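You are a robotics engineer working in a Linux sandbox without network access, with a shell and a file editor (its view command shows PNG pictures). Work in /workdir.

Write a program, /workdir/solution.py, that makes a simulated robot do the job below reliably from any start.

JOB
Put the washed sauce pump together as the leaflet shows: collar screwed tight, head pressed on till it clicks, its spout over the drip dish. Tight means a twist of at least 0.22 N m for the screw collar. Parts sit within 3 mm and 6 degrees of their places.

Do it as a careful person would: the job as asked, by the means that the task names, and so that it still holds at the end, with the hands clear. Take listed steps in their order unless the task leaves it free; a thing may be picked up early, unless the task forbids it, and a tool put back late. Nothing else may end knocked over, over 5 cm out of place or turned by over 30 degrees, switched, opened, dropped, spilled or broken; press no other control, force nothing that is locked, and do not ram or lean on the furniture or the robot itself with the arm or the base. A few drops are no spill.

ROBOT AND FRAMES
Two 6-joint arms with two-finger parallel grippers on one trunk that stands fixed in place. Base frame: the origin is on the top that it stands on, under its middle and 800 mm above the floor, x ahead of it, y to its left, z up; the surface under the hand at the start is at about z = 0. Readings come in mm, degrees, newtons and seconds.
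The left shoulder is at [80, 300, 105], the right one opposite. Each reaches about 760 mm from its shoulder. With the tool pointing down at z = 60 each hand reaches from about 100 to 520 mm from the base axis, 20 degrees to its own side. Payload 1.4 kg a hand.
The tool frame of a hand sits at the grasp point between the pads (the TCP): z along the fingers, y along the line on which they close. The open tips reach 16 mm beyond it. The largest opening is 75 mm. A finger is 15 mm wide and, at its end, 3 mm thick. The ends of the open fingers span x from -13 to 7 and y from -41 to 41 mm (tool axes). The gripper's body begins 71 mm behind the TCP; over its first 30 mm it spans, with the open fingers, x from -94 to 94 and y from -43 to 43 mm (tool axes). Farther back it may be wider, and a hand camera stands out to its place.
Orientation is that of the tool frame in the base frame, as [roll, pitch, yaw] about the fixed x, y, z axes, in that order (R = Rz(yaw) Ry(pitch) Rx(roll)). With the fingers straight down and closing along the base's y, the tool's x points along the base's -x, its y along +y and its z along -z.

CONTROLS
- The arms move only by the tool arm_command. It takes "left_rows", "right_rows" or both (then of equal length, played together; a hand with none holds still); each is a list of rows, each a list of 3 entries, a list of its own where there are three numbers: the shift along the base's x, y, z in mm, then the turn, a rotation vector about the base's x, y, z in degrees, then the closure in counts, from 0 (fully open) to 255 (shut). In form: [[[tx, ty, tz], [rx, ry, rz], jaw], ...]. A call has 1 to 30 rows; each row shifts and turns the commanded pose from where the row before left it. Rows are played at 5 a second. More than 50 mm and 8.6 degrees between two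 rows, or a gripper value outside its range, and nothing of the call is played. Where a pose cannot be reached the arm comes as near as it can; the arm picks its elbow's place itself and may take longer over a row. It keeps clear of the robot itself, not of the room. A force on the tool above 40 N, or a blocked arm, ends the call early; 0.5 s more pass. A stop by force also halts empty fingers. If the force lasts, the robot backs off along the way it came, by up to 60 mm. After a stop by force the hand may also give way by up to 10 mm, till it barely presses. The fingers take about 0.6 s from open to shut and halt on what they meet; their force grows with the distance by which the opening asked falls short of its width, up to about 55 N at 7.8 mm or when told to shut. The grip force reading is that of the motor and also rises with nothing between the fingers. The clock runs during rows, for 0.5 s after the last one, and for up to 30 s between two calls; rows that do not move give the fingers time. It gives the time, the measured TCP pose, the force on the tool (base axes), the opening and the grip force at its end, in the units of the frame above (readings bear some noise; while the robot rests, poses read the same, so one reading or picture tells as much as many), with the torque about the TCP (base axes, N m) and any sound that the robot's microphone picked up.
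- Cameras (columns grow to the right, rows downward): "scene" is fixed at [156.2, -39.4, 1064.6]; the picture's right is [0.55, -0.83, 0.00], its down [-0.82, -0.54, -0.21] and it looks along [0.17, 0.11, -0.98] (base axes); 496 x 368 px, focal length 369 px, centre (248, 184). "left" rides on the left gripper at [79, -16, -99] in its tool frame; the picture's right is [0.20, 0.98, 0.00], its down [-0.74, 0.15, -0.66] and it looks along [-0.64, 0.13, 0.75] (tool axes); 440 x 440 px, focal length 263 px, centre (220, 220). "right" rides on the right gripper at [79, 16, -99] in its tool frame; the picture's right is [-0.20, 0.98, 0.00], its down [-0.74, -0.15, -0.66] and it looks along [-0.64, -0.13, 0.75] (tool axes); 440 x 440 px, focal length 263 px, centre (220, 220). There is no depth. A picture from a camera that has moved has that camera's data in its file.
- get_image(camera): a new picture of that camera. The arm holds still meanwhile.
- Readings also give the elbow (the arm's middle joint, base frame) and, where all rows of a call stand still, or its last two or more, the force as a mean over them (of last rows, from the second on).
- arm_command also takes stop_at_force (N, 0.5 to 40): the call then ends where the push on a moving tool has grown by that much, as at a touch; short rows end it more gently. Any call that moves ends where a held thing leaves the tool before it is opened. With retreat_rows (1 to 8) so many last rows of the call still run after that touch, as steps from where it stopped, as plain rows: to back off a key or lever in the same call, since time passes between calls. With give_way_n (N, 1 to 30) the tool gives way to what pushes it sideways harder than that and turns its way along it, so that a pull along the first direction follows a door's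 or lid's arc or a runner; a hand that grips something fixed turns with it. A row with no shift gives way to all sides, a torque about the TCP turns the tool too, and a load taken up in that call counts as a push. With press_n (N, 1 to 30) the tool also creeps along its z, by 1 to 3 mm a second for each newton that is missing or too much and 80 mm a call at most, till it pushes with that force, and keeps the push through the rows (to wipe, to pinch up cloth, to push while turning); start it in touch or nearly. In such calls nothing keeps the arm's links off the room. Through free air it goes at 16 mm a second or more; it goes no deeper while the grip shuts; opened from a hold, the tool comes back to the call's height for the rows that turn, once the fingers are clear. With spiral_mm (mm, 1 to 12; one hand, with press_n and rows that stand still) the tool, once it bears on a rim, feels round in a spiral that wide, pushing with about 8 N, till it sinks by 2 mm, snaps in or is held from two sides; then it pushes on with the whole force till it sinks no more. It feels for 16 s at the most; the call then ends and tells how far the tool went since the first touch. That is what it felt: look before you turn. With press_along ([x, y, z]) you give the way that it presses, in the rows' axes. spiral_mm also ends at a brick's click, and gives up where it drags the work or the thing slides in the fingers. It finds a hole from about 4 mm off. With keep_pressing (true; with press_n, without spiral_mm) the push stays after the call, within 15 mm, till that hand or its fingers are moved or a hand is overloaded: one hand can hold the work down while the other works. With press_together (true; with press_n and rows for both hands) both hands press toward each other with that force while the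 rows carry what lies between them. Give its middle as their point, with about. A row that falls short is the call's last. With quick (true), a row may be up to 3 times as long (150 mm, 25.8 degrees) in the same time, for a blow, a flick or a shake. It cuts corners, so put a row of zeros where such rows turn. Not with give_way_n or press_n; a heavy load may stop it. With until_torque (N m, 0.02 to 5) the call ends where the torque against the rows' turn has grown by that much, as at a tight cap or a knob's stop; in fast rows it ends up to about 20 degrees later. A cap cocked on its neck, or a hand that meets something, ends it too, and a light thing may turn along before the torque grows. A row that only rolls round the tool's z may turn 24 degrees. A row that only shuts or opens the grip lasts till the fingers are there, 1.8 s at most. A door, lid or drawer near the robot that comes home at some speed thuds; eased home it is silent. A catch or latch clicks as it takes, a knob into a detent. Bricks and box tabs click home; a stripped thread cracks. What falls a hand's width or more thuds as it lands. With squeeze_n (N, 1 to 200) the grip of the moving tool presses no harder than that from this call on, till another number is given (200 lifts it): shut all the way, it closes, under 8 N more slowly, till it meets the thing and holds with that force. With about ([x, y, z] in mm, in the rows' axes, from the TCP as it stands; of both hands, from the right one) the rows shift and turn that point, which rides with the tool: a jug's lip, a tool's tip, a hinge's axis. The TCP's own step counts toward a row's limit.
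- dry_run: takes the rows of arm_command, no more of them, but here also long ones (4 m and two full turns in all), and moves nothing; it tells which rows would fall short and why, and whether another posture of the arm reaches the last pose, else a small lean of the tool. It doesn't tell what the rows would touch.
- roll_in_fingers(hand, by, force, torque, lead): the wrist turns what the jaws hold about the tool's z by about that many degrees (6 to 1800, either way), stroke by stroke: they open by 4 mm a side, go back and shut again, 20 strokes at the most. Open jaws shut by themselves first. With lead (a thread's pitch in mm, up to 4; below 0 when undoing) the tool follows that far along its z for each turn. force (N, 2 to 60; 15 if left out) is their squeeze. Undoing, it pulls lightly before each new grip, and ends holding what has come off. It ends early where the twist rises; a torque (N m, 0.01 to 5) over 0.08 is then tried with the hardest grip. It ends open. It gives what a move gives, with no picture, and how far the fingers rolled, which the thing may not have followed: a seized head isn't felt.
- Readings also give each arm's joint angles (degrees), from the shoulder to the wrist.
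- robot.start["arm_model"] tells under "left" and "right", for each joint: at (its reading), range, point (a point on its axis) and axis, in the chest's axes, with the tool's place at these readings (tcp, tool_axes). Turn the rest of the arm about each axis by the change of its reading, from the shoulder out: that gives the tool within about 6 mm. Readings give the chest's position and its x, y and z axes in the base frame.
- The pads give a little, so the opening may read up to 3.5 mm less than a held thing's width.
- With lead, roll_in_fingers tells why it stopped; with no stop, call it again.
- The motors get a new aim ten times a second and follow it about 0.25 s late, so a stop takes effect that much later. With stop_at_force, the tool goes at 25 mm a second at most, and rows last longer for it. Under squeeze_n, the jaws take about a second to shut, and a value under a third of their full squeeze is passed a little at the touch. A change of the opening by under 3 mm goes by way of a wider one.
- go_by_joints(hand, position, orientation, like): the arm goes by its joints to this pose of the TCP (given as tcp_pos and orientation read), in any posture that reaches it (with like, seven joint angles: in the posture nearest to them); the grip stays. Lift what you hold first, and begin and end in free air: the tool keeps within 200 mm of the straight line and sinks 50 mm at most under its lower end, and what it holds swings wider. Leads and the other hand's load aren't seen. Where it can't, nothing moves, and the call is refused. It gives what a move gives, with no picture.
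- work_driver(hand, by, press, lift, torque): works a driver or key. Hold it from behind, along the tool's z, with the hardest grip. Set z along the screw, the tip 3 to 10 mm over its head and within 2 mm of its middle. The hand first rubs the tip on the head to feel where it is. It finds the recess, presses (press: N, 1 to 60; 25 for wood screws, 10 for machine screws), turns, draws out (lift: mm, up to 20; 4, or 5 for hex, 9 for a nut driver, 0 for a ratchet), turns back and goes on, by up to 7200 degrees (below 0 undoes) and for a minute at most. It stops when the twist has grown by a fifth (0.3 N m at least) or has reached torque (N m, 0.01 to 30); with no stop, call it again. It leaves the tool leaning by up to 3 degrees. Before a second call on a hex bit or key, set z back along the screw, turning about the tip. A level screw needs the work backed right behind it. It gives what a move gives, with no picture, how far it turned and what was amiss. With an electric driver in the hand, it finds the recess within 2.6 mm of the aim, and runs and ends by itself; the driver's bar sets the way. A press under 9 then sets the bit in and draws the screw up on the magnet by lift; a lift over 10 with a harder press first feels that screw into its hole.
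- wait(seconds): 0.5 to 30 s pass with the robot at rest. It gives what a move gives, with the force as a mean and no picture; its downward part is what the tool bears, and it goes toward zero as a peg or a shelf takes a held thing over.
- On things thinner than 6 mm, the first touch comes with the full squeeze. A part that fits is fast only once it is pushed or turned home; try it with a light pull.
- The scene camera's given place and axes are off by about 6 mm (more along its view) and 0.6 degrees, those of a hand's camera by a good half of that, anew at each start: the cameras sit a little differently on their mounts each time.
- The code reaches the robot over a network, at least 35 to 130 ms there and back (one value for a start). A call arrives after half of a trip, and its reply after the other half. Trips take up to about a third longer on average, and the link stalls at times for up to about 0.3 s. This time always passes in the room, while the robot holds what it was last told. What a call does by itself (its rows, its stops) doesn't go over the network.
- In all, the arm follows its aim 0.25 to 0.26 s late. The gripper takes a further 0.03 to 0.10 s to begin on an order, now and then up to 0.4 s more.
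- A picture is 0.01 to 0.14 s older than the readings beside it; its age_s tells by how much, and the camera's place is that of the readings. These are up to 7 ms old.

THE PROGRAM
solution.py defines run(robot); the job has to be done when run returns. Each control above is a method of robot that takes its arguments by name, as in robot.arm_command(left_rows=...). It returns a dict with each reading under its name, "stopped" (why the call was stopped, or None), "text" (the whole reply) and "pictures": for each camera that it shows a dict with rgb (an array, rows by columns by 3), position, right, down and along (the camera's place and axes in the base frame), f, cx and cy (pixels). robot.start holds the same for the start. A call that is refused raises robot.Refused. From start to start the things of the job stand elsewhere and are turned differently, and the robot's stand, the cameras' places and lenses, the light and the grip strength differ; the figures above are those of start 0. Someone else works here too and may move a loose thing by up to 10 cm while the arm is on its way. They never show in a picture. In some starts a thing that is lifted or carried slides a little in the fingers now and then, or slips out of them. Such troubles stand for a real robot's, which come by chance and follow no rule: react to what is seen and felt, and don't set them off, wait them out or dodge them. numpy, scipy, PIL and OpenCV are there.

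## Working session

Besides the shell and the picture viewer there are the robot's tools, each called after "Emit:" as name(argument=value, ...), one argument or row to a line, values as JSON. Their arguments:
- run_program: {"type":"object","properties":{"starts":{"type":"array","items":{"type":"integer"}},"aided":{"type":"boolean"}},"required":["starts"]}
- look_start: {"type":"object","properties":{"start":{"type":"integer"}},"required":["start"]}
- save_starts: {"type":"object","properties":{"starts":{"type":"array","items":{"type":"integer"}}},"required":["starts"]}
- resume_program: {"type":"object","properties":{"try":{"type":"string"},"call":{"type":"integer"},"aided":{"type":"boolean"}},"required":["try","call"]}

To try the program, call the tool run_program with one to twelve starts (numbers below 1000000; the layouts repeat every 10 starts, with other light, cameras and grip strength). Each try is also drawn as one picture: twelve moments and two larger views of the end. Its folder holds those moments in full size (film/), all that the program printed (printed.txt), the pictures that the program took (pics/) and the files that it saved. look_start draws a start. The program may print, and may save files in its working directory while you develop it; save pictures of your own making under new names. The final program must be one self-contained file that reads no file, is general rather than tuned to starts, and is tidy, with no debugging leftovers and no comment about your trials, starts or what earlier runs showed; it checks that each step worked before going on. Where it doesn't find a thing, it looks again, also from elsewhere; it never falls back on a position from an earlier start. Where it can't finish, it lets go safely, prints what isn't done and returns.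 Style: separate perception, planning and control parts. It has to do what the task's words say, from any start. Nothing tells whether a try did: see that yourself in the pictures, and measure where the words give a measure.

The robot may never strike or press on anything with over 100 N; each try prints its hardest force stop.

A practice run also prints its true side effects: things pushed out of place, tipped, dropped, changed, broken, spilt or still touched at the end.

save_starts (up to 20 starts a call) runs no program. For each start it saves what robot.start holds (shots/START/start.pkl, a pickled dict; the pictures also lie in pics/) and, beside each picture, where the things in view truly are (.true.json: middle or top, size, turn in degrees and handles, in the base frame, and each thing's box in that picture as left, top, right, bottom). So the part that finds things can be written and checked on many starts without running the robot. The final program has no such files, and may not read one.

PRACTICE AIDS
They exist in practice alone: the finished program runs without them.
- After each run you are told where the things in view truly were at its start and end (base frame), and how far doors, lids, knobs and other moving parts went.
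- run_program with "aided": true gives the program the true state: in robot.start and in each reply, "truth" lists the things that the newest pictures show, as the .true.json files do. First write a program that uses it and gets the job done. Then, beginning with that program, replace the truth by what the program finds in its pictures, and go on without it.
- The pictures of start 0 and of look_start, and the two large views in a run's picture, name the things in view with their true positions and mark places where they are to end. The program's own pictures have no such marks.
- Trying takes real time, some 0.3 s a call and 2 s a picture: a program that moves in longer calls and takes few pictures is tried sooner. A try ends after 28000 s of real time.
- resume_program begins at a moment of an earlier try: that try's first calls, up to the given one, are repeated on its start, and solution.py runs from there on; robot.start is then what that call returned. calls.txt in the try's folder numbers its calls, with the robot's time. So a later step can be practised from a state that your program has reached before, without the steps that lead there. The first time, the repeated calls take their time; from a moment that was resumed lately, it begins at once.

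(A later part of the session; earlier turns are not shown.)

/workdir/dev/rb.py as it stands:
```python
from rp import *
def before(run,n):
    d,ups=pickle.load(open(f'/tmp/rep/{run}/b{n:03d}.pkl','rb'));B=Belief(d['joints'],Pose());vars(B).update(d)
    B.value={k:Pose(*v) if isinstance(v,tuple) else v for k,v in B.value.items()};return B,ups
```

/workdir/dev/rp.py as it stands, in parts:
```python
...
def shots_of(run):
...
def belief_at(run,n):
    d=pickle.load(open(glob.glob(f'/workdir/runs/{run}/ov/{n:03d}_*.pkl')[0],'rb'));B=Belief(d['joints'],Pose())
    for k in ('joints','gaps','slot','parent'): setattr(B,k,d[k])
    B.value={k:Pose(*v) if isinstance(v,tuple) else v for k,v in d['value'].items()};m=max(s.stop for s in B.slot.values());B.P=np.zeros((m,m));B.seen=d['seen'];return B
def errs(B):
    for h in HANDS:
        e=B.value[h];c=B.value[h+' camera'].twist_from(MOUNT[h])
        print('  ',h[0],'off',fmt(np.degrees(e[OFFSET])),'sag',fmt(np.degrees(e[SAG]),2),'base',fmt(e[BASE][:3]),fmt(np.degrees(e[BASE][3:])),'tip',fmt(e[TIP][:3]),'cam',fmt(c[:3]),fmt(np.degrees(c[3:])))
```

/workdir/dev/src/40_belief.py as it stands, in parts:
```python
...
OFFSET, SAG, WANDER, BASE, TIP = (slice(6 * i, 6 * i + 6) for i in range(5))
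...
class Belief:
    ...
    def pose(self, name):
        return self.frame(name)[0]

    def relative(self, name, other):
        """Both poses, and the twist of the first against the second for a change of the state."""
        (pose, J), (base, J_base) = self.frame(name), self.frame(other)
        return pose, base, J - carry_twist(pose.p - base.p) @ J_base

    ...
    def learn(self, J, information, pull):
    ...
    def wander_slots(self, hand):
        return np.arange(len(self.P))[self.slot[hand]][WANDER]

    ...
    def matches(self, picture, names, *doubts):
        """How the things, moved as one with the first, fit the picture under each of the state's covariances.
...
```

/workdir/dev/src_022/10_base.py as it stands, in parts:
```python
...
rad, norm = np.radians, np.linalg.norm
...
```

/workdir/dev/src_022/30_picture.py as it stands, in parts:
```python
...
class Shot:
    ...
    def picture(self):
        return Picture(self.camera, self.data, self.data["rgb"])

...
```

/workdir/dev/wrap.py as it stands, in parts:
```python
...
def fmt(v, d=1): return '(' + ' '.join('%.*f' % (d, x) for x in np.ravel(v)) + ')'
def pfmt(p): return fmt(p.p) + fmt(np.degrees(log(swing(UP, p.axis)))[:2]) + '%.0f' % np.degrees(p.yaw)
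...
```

```bash
cd /workdir/dev && python - <<'E'
from rb import *
run='026_start63';S={s.n:s for s in shots_of(run)}
B0,_=before(run,11)
for n in (11,14,22,25,33,36,48,54,57):
    B,ups=before(run,n);pic=S[n].picture();B1=copy.deepcopy(B0);B1.joints=B.joints;B1.gaps=B.gaps;B=B1
    names=['stand','lid','collar','piston']
    o=[]
    for j in list(range(6))+[(0,4),tuple(range(6))]:
        U=copy.deepcopy(B);sl=U.wander_slots('right')[np.atleast_1d(j)];U.P[sl,sl]+=rad(1.5)**2
        m=B.matches(pic,names,U.P)[0];U.learn(U.relative('stand','right camera')[2],m.information,m.pull)
        o.append('%.2f%s'%(m.support,fmt(np.degrees(U.value['right'][WANDER][np.atleast_1d(j)]),1)))
    print(n,fmt(np.degrees(B.joints['right']),1),' '.join(o))
errs(B0)
E
```

```text
11 (33.4 -8.2 2.1 46.7 -3.4 7.1) 0.33(-1.2) 0.33(-0.3) 0.24(-0.2) 0.26(-0.4) 0.34(-0.7) 0.44(0.7) 0.52(-1.8 2.2) 0.56(-1.4 0.3 -0.8 0.7 0.6 1.4)
14 (33.6 -8.7 5.4 44.5 -2.4 5.3) 0.38(-0.7) 0.31(-0.7) 0.38(-0.2) 0.42(-0.3) 0.33(-0.9) 0.41(-0.0) 0.53(-2.1 2.3) 0.57(-1.8 0.4 -0.6 0.2 1.0 1.5)
22 (33.4 -9.3 5.9 43.9 -1.9 5.0) 0.42(-0.6) 0.38(-0.2) 0.42(-0.2) 0.37(-0.4) 0.40(-0.6) 0.42(-0.1) 0.58(-2.1 2.4) 0.53(-1.5 0.5 -0.8 0.4 0.6 1.7)
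25 (34.4 -9.3 6.0 43.6 -3.4 5.2) 0.36(-0.7) 0.31(-0.5) 0.34(-0.2) 0.19(-0.3) 0.31(-0.8) 0.33(0.0) 0.51(-2.3 2.7) 0.51(-1.6 0.6 -0.9 0.5 0.5 1.9)
33 (35.8 -8.9 5.4 44.0 -4.3 5.9) 0.45(-0.8) 0.41(-0.4) 0.39(-0.2) 0.38(-0.1) 0.33(-0.8) 0.39(-0.2) 0.55(-2.1 2.3) 0.58(-1.7 0.6 -0.9 0.4 0.6 1.7)
36 (35.5 -8.8 5.1 44.4 -4.3 5.7) 0.40(-0.5) 0.40(-0.4) 0.40(-0.2) 0.38(-0.2) 0.38(-0.5) 0.40(-0.1) 0.55(-1.9 2.2) 0.55(-1.6 0.6 -0.7 0.2 0.9 1.4)
48 (35.1 -9.5 9.9 40.9 -5.5 6.3) 0.44(-0.6) 0.45(-0.7) 0.46(-0.3) 0.47(-0.5) 0.39(-0.7) 0.57(0.8) 0.63(-1.7 2.2) 0.66(-1.5 0.5 -0.8 0.4 1.0 1.5)
54 (36.4 -10.9 12.0 38.6 -7.0 4.9) 0.43(-0.8) 0.46(-0.7) 0.40(-0.2) 0.46(-0.4) 0.40(-0.2) 0.47(0.7) 0.55(-2.0 2.6) 0.59(-1.7 0.6 -0.9 0.6 1.3 1.6)
57 (37.0 -12.2 13.9 36.6 -7.9 4.6) 0.45(-0.5) 0.42(-0.8) 0.45(-0.2) 0.43(-0.4) 0.42(-0.3) 0.51(0.6) 0.57(-2.1 2.7) 0.60(-2.0 0.2 -0.8 0.7 1.9 1.1)
   l off (-0.5 0.1 0.5 -1.2 0.3 0.5) sag (0.00 0.03 0.07 0.22 0.87 -0.00) base (0.4 -0.3 2.4) (0.1 -0.6 -0.0) tip (-0.4 -0.4 -2.3) cam (0.5 -0.3 2.0) (-0.0 -0.2 -0.0)
   r off (-0.1 0.3 -0.2 1.0 -0.6 0.3) sag (0.00 0.04 -0.00 0.34 0.83 0.00) base (1.0 0.9 -0.1) (-0.1 -0.4 -0.0) tip (-0.6 -0.1 -1.1) cam (-6.0 0.6 6.0) (0.0 -0.3 0.2)
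```

```bash
cd /workdir && for r in 022_start63 013_start45; do grep -E "truth lid|^ *[0-9]+ +[0-9]+ +(fit|screw_collar) " runs/$r/trace.txt | cut -c1-110 | tail -9; done; sed -n '/ screw_collar/,/ fit head/p' runs/022_start63/trace.txt | grep -E "look|UPSET|plan_strokes" | cut -c1-190
```

```text
260  551 fit collar
286  605   truth lid [368.0, -90.0, 154.0] 155.0 0 belief off (-0.5 -1.6 0.3) rel (0.5 32.4 90.2)(-0.2 -0.3)-1
286  605  fit collar
286  605    truth lid [368.0, -90.0, 154.0] 155.0 0 belief off (-0.5 -1.6 0.3) rel (0.5 32.4 90.2)(-0.2 -0.3)-
358  781 fit head
387  840   truth lid [368.0, -90.0, 154.0] 155.0 0 belief off (0.6 -2.3 0.8) rel (0.5 32.3 90.3)(-0.3 -0.3)-1
387  840  fit head
387  840    truth lid [368.0, -90.0, 154.0] 155.0 0 belief off (0.6 -2.3 0.8) rel (0.5 32.3 90.3)(-0.3 -0.3)-1
406  877   truth lid [368.0, -90.0, 154.0] 155.0 0 belief off (-0.5 -1.4 0.5) rel (0.5 32.3 90.3)(-0.3 -0.2)-1
165  383 fit spring
190  433   truth lid [340.0, -186.0, 153.0] 153.0 3 belief off (1.8 -1.2 1.1) rel (0.6 32.9 90.4)(-0.5 0.0)0
190  433 fit piston
217  488   truth lid [340.0, -186.0, 153.0] 153.0 3 belief off (1.7 -1.7 1.4) rel (0.7 33.0 90.4)(-0.4 0.1)0
217  488 fit collar
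244  545   truth lid [340.0, -186.0, 153.0] 153.0 3 belief off (1.7 -1.9 1.4) rel (0.7 33.0 90.4)(-0.5 0.1)0
314  711 fit head
345  774   truth lid [338.0, -181.0, 153.0] 151.0 1 belief off (2.3 -1.4 1.2) rel (0.7 32.9 90.6)(-0.3 0.0)-0
347  783   truth lid [338.0, -181.0, 153.0] 151.0 1 belief off (2.3 -1.4 1.2) rel (0.7 32.9 90.6)(-0.3 0.0)-0
286  605  plan_strokes .
286  605  -> plan_strokes [right,-0.63,2.09,0.00] 0.1s
289  614  look r boar:0.69/68 stan:0.76/68 lid:0.79/87 head:NO coll:0.83/94
294  624  look r lid:0.91/82 dish:0.76/51 coll:0.75/65
300  639  look r lid:0.87/83 dish:0.78/49 coll:0.80/65~(-0.1 0.1 -1.1 0.3)
306  654  look r lid:0.86/81 dish:0.76/50 coll:0.80/66
312  668  look r lid:0.72/79 dish:0.72/53 coll:0.80/66~(0.0 0.1 -1.1 0.1)
318  683  look r lid:0.85/78 dish:0.77/62 coll:0.89/62~(-0.0 0.1 -1.1 0.3)
324  697  look r lid:0.70/77 dish:0.80/59 pist:NO coll:0.76/62
330  712  look r lid:0.77/75 dish:0.78/63 pist:NO coll:0.79/61~(-0.1 0.1 -1.1 0.2)
336  727  look r stan:0.85/39 lid:0.77/73 dish:0.80/64 coll:0.73/62
342  741  look r stan:0.76/37 lid:0.58/74 dish:0.79/58 pist:NO coll:0.82/61
348  754  look r boar:0.76/59 stan:NO lid:NO head:0.70/20 pist:NO coll:NO
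```

```bash
cd /workdir/dev && python - <<'E'
from rb import *
for n in (289,330,336,342,348,360,362,366,370,371,373,374,382,386):
    try: B=belief_at('022_start63',n)
    except IndexError: continue
    print(n,'stand',pfmt(B.pose('stand')) if 'pfmt' in globals() else fmt(B.pose('stand').p),'lid',fmt(B.pose('lid').p),'board',fmt(B.pose('board').p),'wander',fmt(np.degrees(B.value['right'][WANDER]),2),'off',fmt(np.degrees(B.value['right'][OFFSET]),2))
E
sed -n '/^342 /,/^371 /p' ../runs/022_start63/trace.txt | cut -c1-175
```

```text
289 stand (353.3 -120.4 49.2) lid (367.7 -91.7 139.6) board (344.8 154.3 48.1) wander (0.26 -0.03 0.00 0.08 -0.09 0.09) off (-0.13 0.25 -0.20 0.98 -0.64 0.32)
330 stand (354.6 -120.1 49.6) lid (371.3 -95.8 140.8) board (344.8 154.3 48.1) wander (0.03 0.05 0.04 0.02 -0.13 -0.05) off (-0.13 0.25 -0.20 1.00 -0.65 0.30)
336 stand (354.6 -119.8 49.2) lid (371.0 -94.8 140.3) board (344.8 154.3 48.1) wander (-0.10 -0.08 -0.03 0.02 0.07 0.03) off (-0.13 0.26 -0.20 1.00 -0.65 0.30)
342 stand (354.3 -119.6 49.8) lid (371.1 -95.0 141.0) board (344.8 154.3 48.1) wander (-0.04 0.10 0.06 -0.02 -0.09 -0.03) off (-0.13 0.25 -0.19 1.00 -0.65 0.30)
348 stand (354.3 -119.6 49.8) lid (371.1 -95.0 141.0) board (344.8 154.3 48.1) wander (0.03 0.01 0.01 0.03 0.00 0.02) off (-0.13 0.25 -0.20 1.00 -0.65 0.30)
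360 stand (354.3 -119.6 49.9) lid (371.1 -95.1 141.1) board (344.8 154.3 48.1) wander (-0.12 -0.05 -0.03 0.01 -0.06 -0.06) off (-0.14 0.26 -0.15 1.00 -0.64 0.29)
362 stand (354.3 -119.6 49.9) lid (371.1 -95.1 141.1) board (344.8 154.3 48.1) wander (-0.07 -0.07 -0.04 -0.00 -0.04 -0.04) off (-0.14 0.27 -0.15 1.00 -0.64 0.29)
370 stand (354.3 -119.4 49.7) lid (370.9 -94.6 140.9) board (344.8 154.3 48.1) wander (-0.06 -0.04 -0.03 -0.01 -0.03 -0.01) off (-0.14 0.26 -0.12 1.00 -0.65 0.26)
371 stand (355.5 -119.1 49.5) lid (369.8 -91.7 140.3) board (344.8 154.3 48.1) wander (-0.02 -0.04 -0.02 -0.01 -0.02 -0.02) off (-0.14 0.26 -0.11 1.00 -0.65 0.25)
373 stand (354.5 -120.0 49.6) lid (368.8 -92.5 140.4) board (344.8 154.3 48.1) wander (-0.08 -0.04 -0.04 -0.06 -0.02 0.01) off (-0.14 0.26 -0.11 1.01 -0.65 0.26)
374 stand (354.8 -120.0 49.7) lid (369.0 -92.4 140.4) board (344.8 154.3 48.1) wander (-0.09 -0.06 -0.06 -0.06 -0.01 0.01) off (-0.14 0.26 -0.10 1.01 -0.65 0.26)
382 stand (354.5 -120.1 49.7) lid (368.7 -92.3 140.4) board (344.8 154.3 48.1) wander (-0.15 -0.03 -0.05 -0.07 -0.03 0.02) off (-0.14 0.26 -0.09 1.01 -0.65 0.26)
386 stand (354.5 -120.2 49.7) lid (368.7 -92.2 140.3) board (344.8 154.3 48.1) wander (-0.10 -0.04 -0.05 -0.06 -0.01 0.01) off (-0.14 0.26 -0.09 1.01 -0.65 0.26)
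342  741  look r stan:0.76/37 lid:0.58/74 dish:0.79/58 pist:NO coll:0.82/61
343  743  . r 3 at (365.7 -91.1 170.3) lag (-1.0 2.6 3.3) (0.5 -0.3 0.4) F (-1.2 0.3 0.4) T (0.00 0.02 0.04) gap 74.8 0.1   
344  749  . r 26 at (370.5 -102.3 174.8) lag (-1.6 -0.4 0.8) (0.1 -0.1 0.1) F (0.1 -1.1 -0.8) T (-0.02 -0.03 -0.02) gap 74.8 0.1   
345  751  . r 3 at (370.0 -102.5 174.8) lag (-0.5 -0.2 0.0) (-0.0 0.2 0.0) F (-0.8 0.8 0.6) T (-0.03 0.05 0.00) gap 50.3 58.0   
346  752  . r 1 at (370.1 -102.5 174.5) lag (-2.0 -0.5 7.3) (0.3 0.0 -0.0) F (1.9 -0.4 6.7) T (-0.18 0.11 0.02) gap 50.3 57.9   
347  754  . r 18 at (366.7 -102.3 174.8) lag (0.5 -8.4 8.4) (1.6 -8.5 108.1) F (-2.6 0.5 0.1) T (0.04 0.14 -0.21) gap 50.1 56.5 {'until_torque': 0.3} stopped in row 4 (right h
348  754  look r boar:0.76/59 stan:NO lid:NO head:0.70/20 pist:NO coll:NO
348  754  tighten right .
349  757   . r 10 at (366.3 -102.3 174.8) lag (11.8 7.7 10.0) (2.3 -4.6 2.1) F (-1.3 0.0 1.5) T (0.08 -0.39 0.04) gap 49.9 56.6   
349  757   bear (-0.05 0.08 -2.00) (-0.01 0.02 -0.44) => (1.30 -0.00 -1.50) (-0.07 0.39 -0.03)
350  759   . r 10 at (366.5 -102.9 174.9) lag (11.4 10.2 11.3) (3.0 -4.9 3.2) F (-1.2 1.4 -0.5) T (0.13 -0.40 0.11) gap 49.9 56.8   
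350  759   bear (-0.05 0.08 -2.00) (-0.01 0.02 -0.44) => (1.20 -1.40 0.50) (-0.13 0.41 -0.09)
351  762   . r 10 at (366.5 -103.3 174.6) lag (13.5 12.4 17.2) (3.8 -6.3 3.8) F (0.3 0.5 3.8) T (0.16 -0.45 0.22) gap 49.9 56.2   
351  762   bear (-0.05 0.08 -2.00) (-0.01 0.02 -0.44) => (-0.30 -0.50 -3.80) (-0.13 0.43 -0.22)
352  764   . r 10 at (366.8 -103.6 175.4) lag (4.2 8.2 9.5) (2.3 -3.3 3.4) F (0.4 0.0 2.1) T (0.03 -0.30 0.30) gap 49.9 56.1   
352  764   bear (-0.05 0.08 -2.00) (-0.01 0.02 -0.44) => (-0.40 -0.00 -2.10) (-0.01 0.29 -0.30)
353  767   . r 10 at (367.1 -103.8 175.2) lag (-0.6 8.4 7.6) (2.2 -2.1 3.7) F (-2.4 -0.4 0.7) T (0.11 -0.37 0.29) gap 49.9 56.3   
353  767   bear (-0.05 0.08 -2.00) (-0.01 0.02 -0.44) => (2.40 0.40 -0.70) (-0.11 0.38 -0.27)
354  770   . r 10 at (367.1 -104.1 175.0) lag (4.1 11.0 11.6) (3.1 -3.5 4.0) F (-2.3 -0.5 1.7) T (0.12 -0.38 0.28) gap 49.9 56.4   
354  770   bear (-0.05 0.08 -2.00) (-0.01 0.02 -0.44) => (2.30 0.50 -1.70) (-0.11 0.38 -0.26)
355  772   . r 10 at (367.0 -104.1 174.9) lag (6.8 12.5 12.1) (3.4 -4.3 4.1) F (-1.3 -0.3 1.2) T (0.13 -0.37 0.33) gap 49.9 56.5   
355  772   bear (-0.05 0.08 -2.00) (-0.01 0.02 -0.44) => (1.30 0.30 -1.20) (-0.12 0.37 -0.32)
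356  775   . r 10 at (366.6 -103.1 175.3) lag (-0.4 1.0 0.4) (0.2 -0.4 0.8) F (-1.7 -0.7 0.5) T (0.02 -0.15 -0.01) gap 49.9 56.4   
356  775  -> tighten True 
357  778  . r 6 at (366.3 -103.0 175.4) lag (-0.7 1.1 0.5) (0.2 -0.1 0.8) F (0.4 0.0 0.2) T (0.01 -0.01 0.00) gap 73.2 0.1   
358  781  . r 14 at (363.8 -124.9 201.5) lag (0.2 -0.2 -1.3) (-0.0 0.2 -0.1) F (0.1 -0.2 0.0) T (-0.02 -0.02 0.00) gap 73.2 0.0   
358  781 fit head
358  781  plan_transfer head .
358  781  -> plan_transfer [right m14.1 w39 b4 lean-50,None] 0.2s
358  781  take head right m14.1 w39 b4 lean-50
359  786   . r 21 at (300.0 219.5 131.7) lag (1.3 -0.8 5.2) (0.3 -0.2 0.0) F (0.9 -0.8 1.0) T (0.01 0.00 0.07) gap 61.6 0.0   
360  786   look r boar:0.92/39 head:0.67/116
361  790   . r 14 at (318.0 237.5 105.5) lag (1.3 -0.8 -0.2) (0.0 -0.0 -0.1) F (0.6 4.3 1.1) T (-0.02 -0.05 -0.09) gap 61.6 0.1   
362  790   UPSET head (4.3 0.3 -0.2) (-0.1 -0.0 -2.7)
362  790   look r head:0.73/113~(4.6 0.5 -0.2 2.6)
363  793   . r 10 at (332.0 251.5 94.9) lag (-1.7 0.4 4.0) (0.1 -0.1 0.1) F (-1.5 -1.3 0.4) T (0.01 0.02 0.00) gap 61.6 0.0   
364  795   . r 6 at (333.7 251.4 93.2) lag (-1.2 0.6 4.1) (-0.1 -0.1 0.0) F (-0.3 0.7 0.7) T (-0.01 -0.01 0.00) gap 61.6 0.1   
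365  797   . r 5 at (333.7 252.3 91.9) lag (-1.2 1.5 2.9) (0.3 -0.3 0.1) F (0.0 -0.8 -1.0) T (0.00 0.04 0.01) gap 37.6 56.4   
365  797  lift head 45.00
366  800   . r 11 at (332.7 251.1 135.7) lag (-2.2 0.4 1.9) (-0.1 0.2 -0.0) F (-0.4 -1.8 -1.0) T (0.01 -0.01 0.01) gap 37.6 56.4   
366  800  -> lift None head 
367  800  look r boar:0.97/36 head:0.54/102~(0.7 -0.3 -0.9 0.7)
367  800  insert head
367  800   bring head stand (0.0 32.0 152.0)(0.0 0.0)0 13 0 1
367  800    MISAIM -24
368  806    . r 21 at (371.4 -99.2 261.3) lag (-0.8 2.1 -0.4) (-0.3 0.1 0.2) F (0.4 1.4 0.5) T (0.01 -0.02 -0.02) gap 37.6 56.1   
368  806   -> bring None head@(-1.8 1.4 30.9)(-0.4 0.0)0 
368  806   post_observer head@(-1.8 1.4 30.9)(-0.4 0.0)0 13 0
368  806    plan_view left head . . .
369  809    . l 15 at (384.1 19.5 311.0) lag (2.6 1.5 0.3) (0.2 0.0 0.4) F (-0.9 0.6 -1.8) T (-0.02 -0.01 0.03) gap 75.0 0.0   
369  809   -> post_observer [right,left] head@(-1.8 1.3 30.8)(-0.5 0.1)0 
370  809   look r lid:0.72/39 head:0.66/100 pist:NO coll:NO
371  809   UPSET stand (-1.4 1.5 -0.4) (-1.0 -1.3 0.9)
```

```bash
cd /workdir; ls dev; wc -l dev/src/*.py; diff -r dev/src dev/src_022
```

```text
al.py
b1.py
ba.py
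bf.py
bf2.py
build.sh
crops.py
cu.py
d1.py
data.py
e1.py
e2.py
e3.py
e4.py
e5.py
e6.py
e7.py
ed.py
ed_edge.py
edge0.py
ends.py
er.py
err.py
err2.py
exp1.py
exp2.py
exp3.py
exp4.py
exp5.py
exp6.py
exp7.py
exp_base.py
fake.py
fakeall.sh
fing.py
found_old
found_start0.pkl
found_start1.pkl
found_start10.pkl
found_start16.pkl
found_start2.pkl
found_start3.pkl
found_start4.pkl
found_start5.pkl
found_start6.pkl
found_start7.pkl
found_start8.pkl
found_start9.pkl
h1.py
h2.py
hist.py
jump.py
k0.py
kin.py
lay.py
lib.py
mk.sh
mont.py
mv.py
ob.py
ortho.py
ov.py
p1.py
pf.py
pl.py
pv.py
q1.py
rb.py
ref_start0.pkl
ref_start1.pkl
ref_start10.pkl
ref_start16.pkl
ref_start2.pkl
ref_start3.pkl
ref_start4.pkl
ref_start5.pkl
ref_start6.pkl
ref_start7.pkl
ref_start8.pkl
ref_start9.pkl
replay.py
rp.py
s1.py
s2.py
s3.py
s4.py
sm.py
src
src_010
src_012
src_013
src_017
src_022
stiff.py
sv.py
t.py
t.sh
t_cal.py
t_drop.py
t_ekf.py
t_find.py
t_obs.py
t_plan.py
t_ref.py
t_up.py
tab.py
tb.py
tbias.py
tc.py
tg.py
tk.py
tp.py
ts.py
tune.py
tune2.py
util.py
v
wrap.py
x_drop.py
x_push.json
x_push.py
x_res.py
x_turn.py
zo.py
   206 dev/src/10_base.py
   272 dev/src/20_shapes.py
   215 dev/src/30_picture.py
   246 dev/src/40_belief.py
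   301 dev/src/50_find.py
   547 dev/src/60_plan.py
   176 dev/src/70_control.py
   571 dev/src/80_job.py
  2534 total
diff -r dev/src/40_belief.py dev/src_022/40_belief.py
151,152c151
<             margin = 1.0 if hand == camera else 3.0 if self.parent.get(but) == hand else 5.0
<             found.append((gripper_shape(round(self.gaps[hand])), self.pose(hand), margin))
---
>             found.append((gripper_shape(round(self.gaps[hand])), self.pose(hand), 1.0 if hand == camera else 5.0))
diff -r dev/src/60_plan.py dev/src_022/60_plan.py
234,246d233
< def head_error(belief):
<     """How far the head stands beside the pump's axis, and by how much its spout is turned from the dish."""
<     return norm(belief.pose("lid").local(belief.pose("head").p)[:2]), seat_error(belief, "head")[2]
< 
< 
< def plan_straightening(belief):
<     """The swing about the piston's foot that sets the piston upright and has the head on it face the dish."""
<     lid = belief.pose("lid")
<     foot = lid(np.add(PARTS["barrel"].seat, PARTS["piston"].seat))
<     R = exp(-head_error(belief)[1] * lid.axis) @ swing(unit(belief.pose("head").p - foot), lid.axis)
<     return Pose(foot, R) @ Pose(-foot)
< 
< 
diff -r dev/src/80_job.py dev/src_022/80_job.py
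262d261
<         steepness = 0.25 if hold.name == "head" else 0.45
265c264
<             return -2.5 * np.abs(unit(away[:, :2]) @ own) - 3 * np.abs(away[:, 2] - steepness)
---
>             return -2.5 * np.abs(unit(away[:, :2]) @ own) - 3 * np.abs(away[:, 2] - 0.45)
321d319
<             self.straighten(hold, cameras)
457,467d454
<     def straighten(self, hold, cameras):
<         """Swings the head that has clicked on till the piston stands upright and the spout is over the dish."""
<         hold.base, hold.seat = PARTS["head"].base, Pose(PARTS["head"].seat)
<         hold.over_stem, hold.aside = False, (0, 0, 0)
<         for _ in range(3):
<             beside, turn = head_error(self.belief)
<             if beside < 1.5 and abs(turn) < rad(1.5):
<                 return
<             self.arms.creep(hold.hand, plan_straightening(self.belief) @ self.belief.pose(hold.hand))
<             self.watch(hold, *cameras)
< 
469,470c456,457
<         """Looks at the head with the hands clear, and sets it right if it leans or is turned from the dish."""
<         belief = self.belief
---
>         """Looks at the head with the hands clear, and turns it on its stem till the spout is over the dish."""
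>         belief, part = self.belief, PARTS["head"]
472c459
<         for most_beside in (2.5, 3, 4.5, 6):
---
>         for _ in range(4):
476,477c463
<             beside, turn = head_error(belief)
<             if beside < most_beside and abs(turn) < rad(3):
---
>             if abs(seat_error(belief, "head")[2]) < rad(3):
481c467,470
<             self.straighten(hold, [hold.hand])
---
>             hold.base, hold.seat = part.base, Pose(belief.pose(part.base).local(belief.pose("head").p))
>             for _ in range(2):
>                 self.arms.creep(hold.hand, hold.tool_at(0))
>                 self.watch(hold, hold.hand)
```

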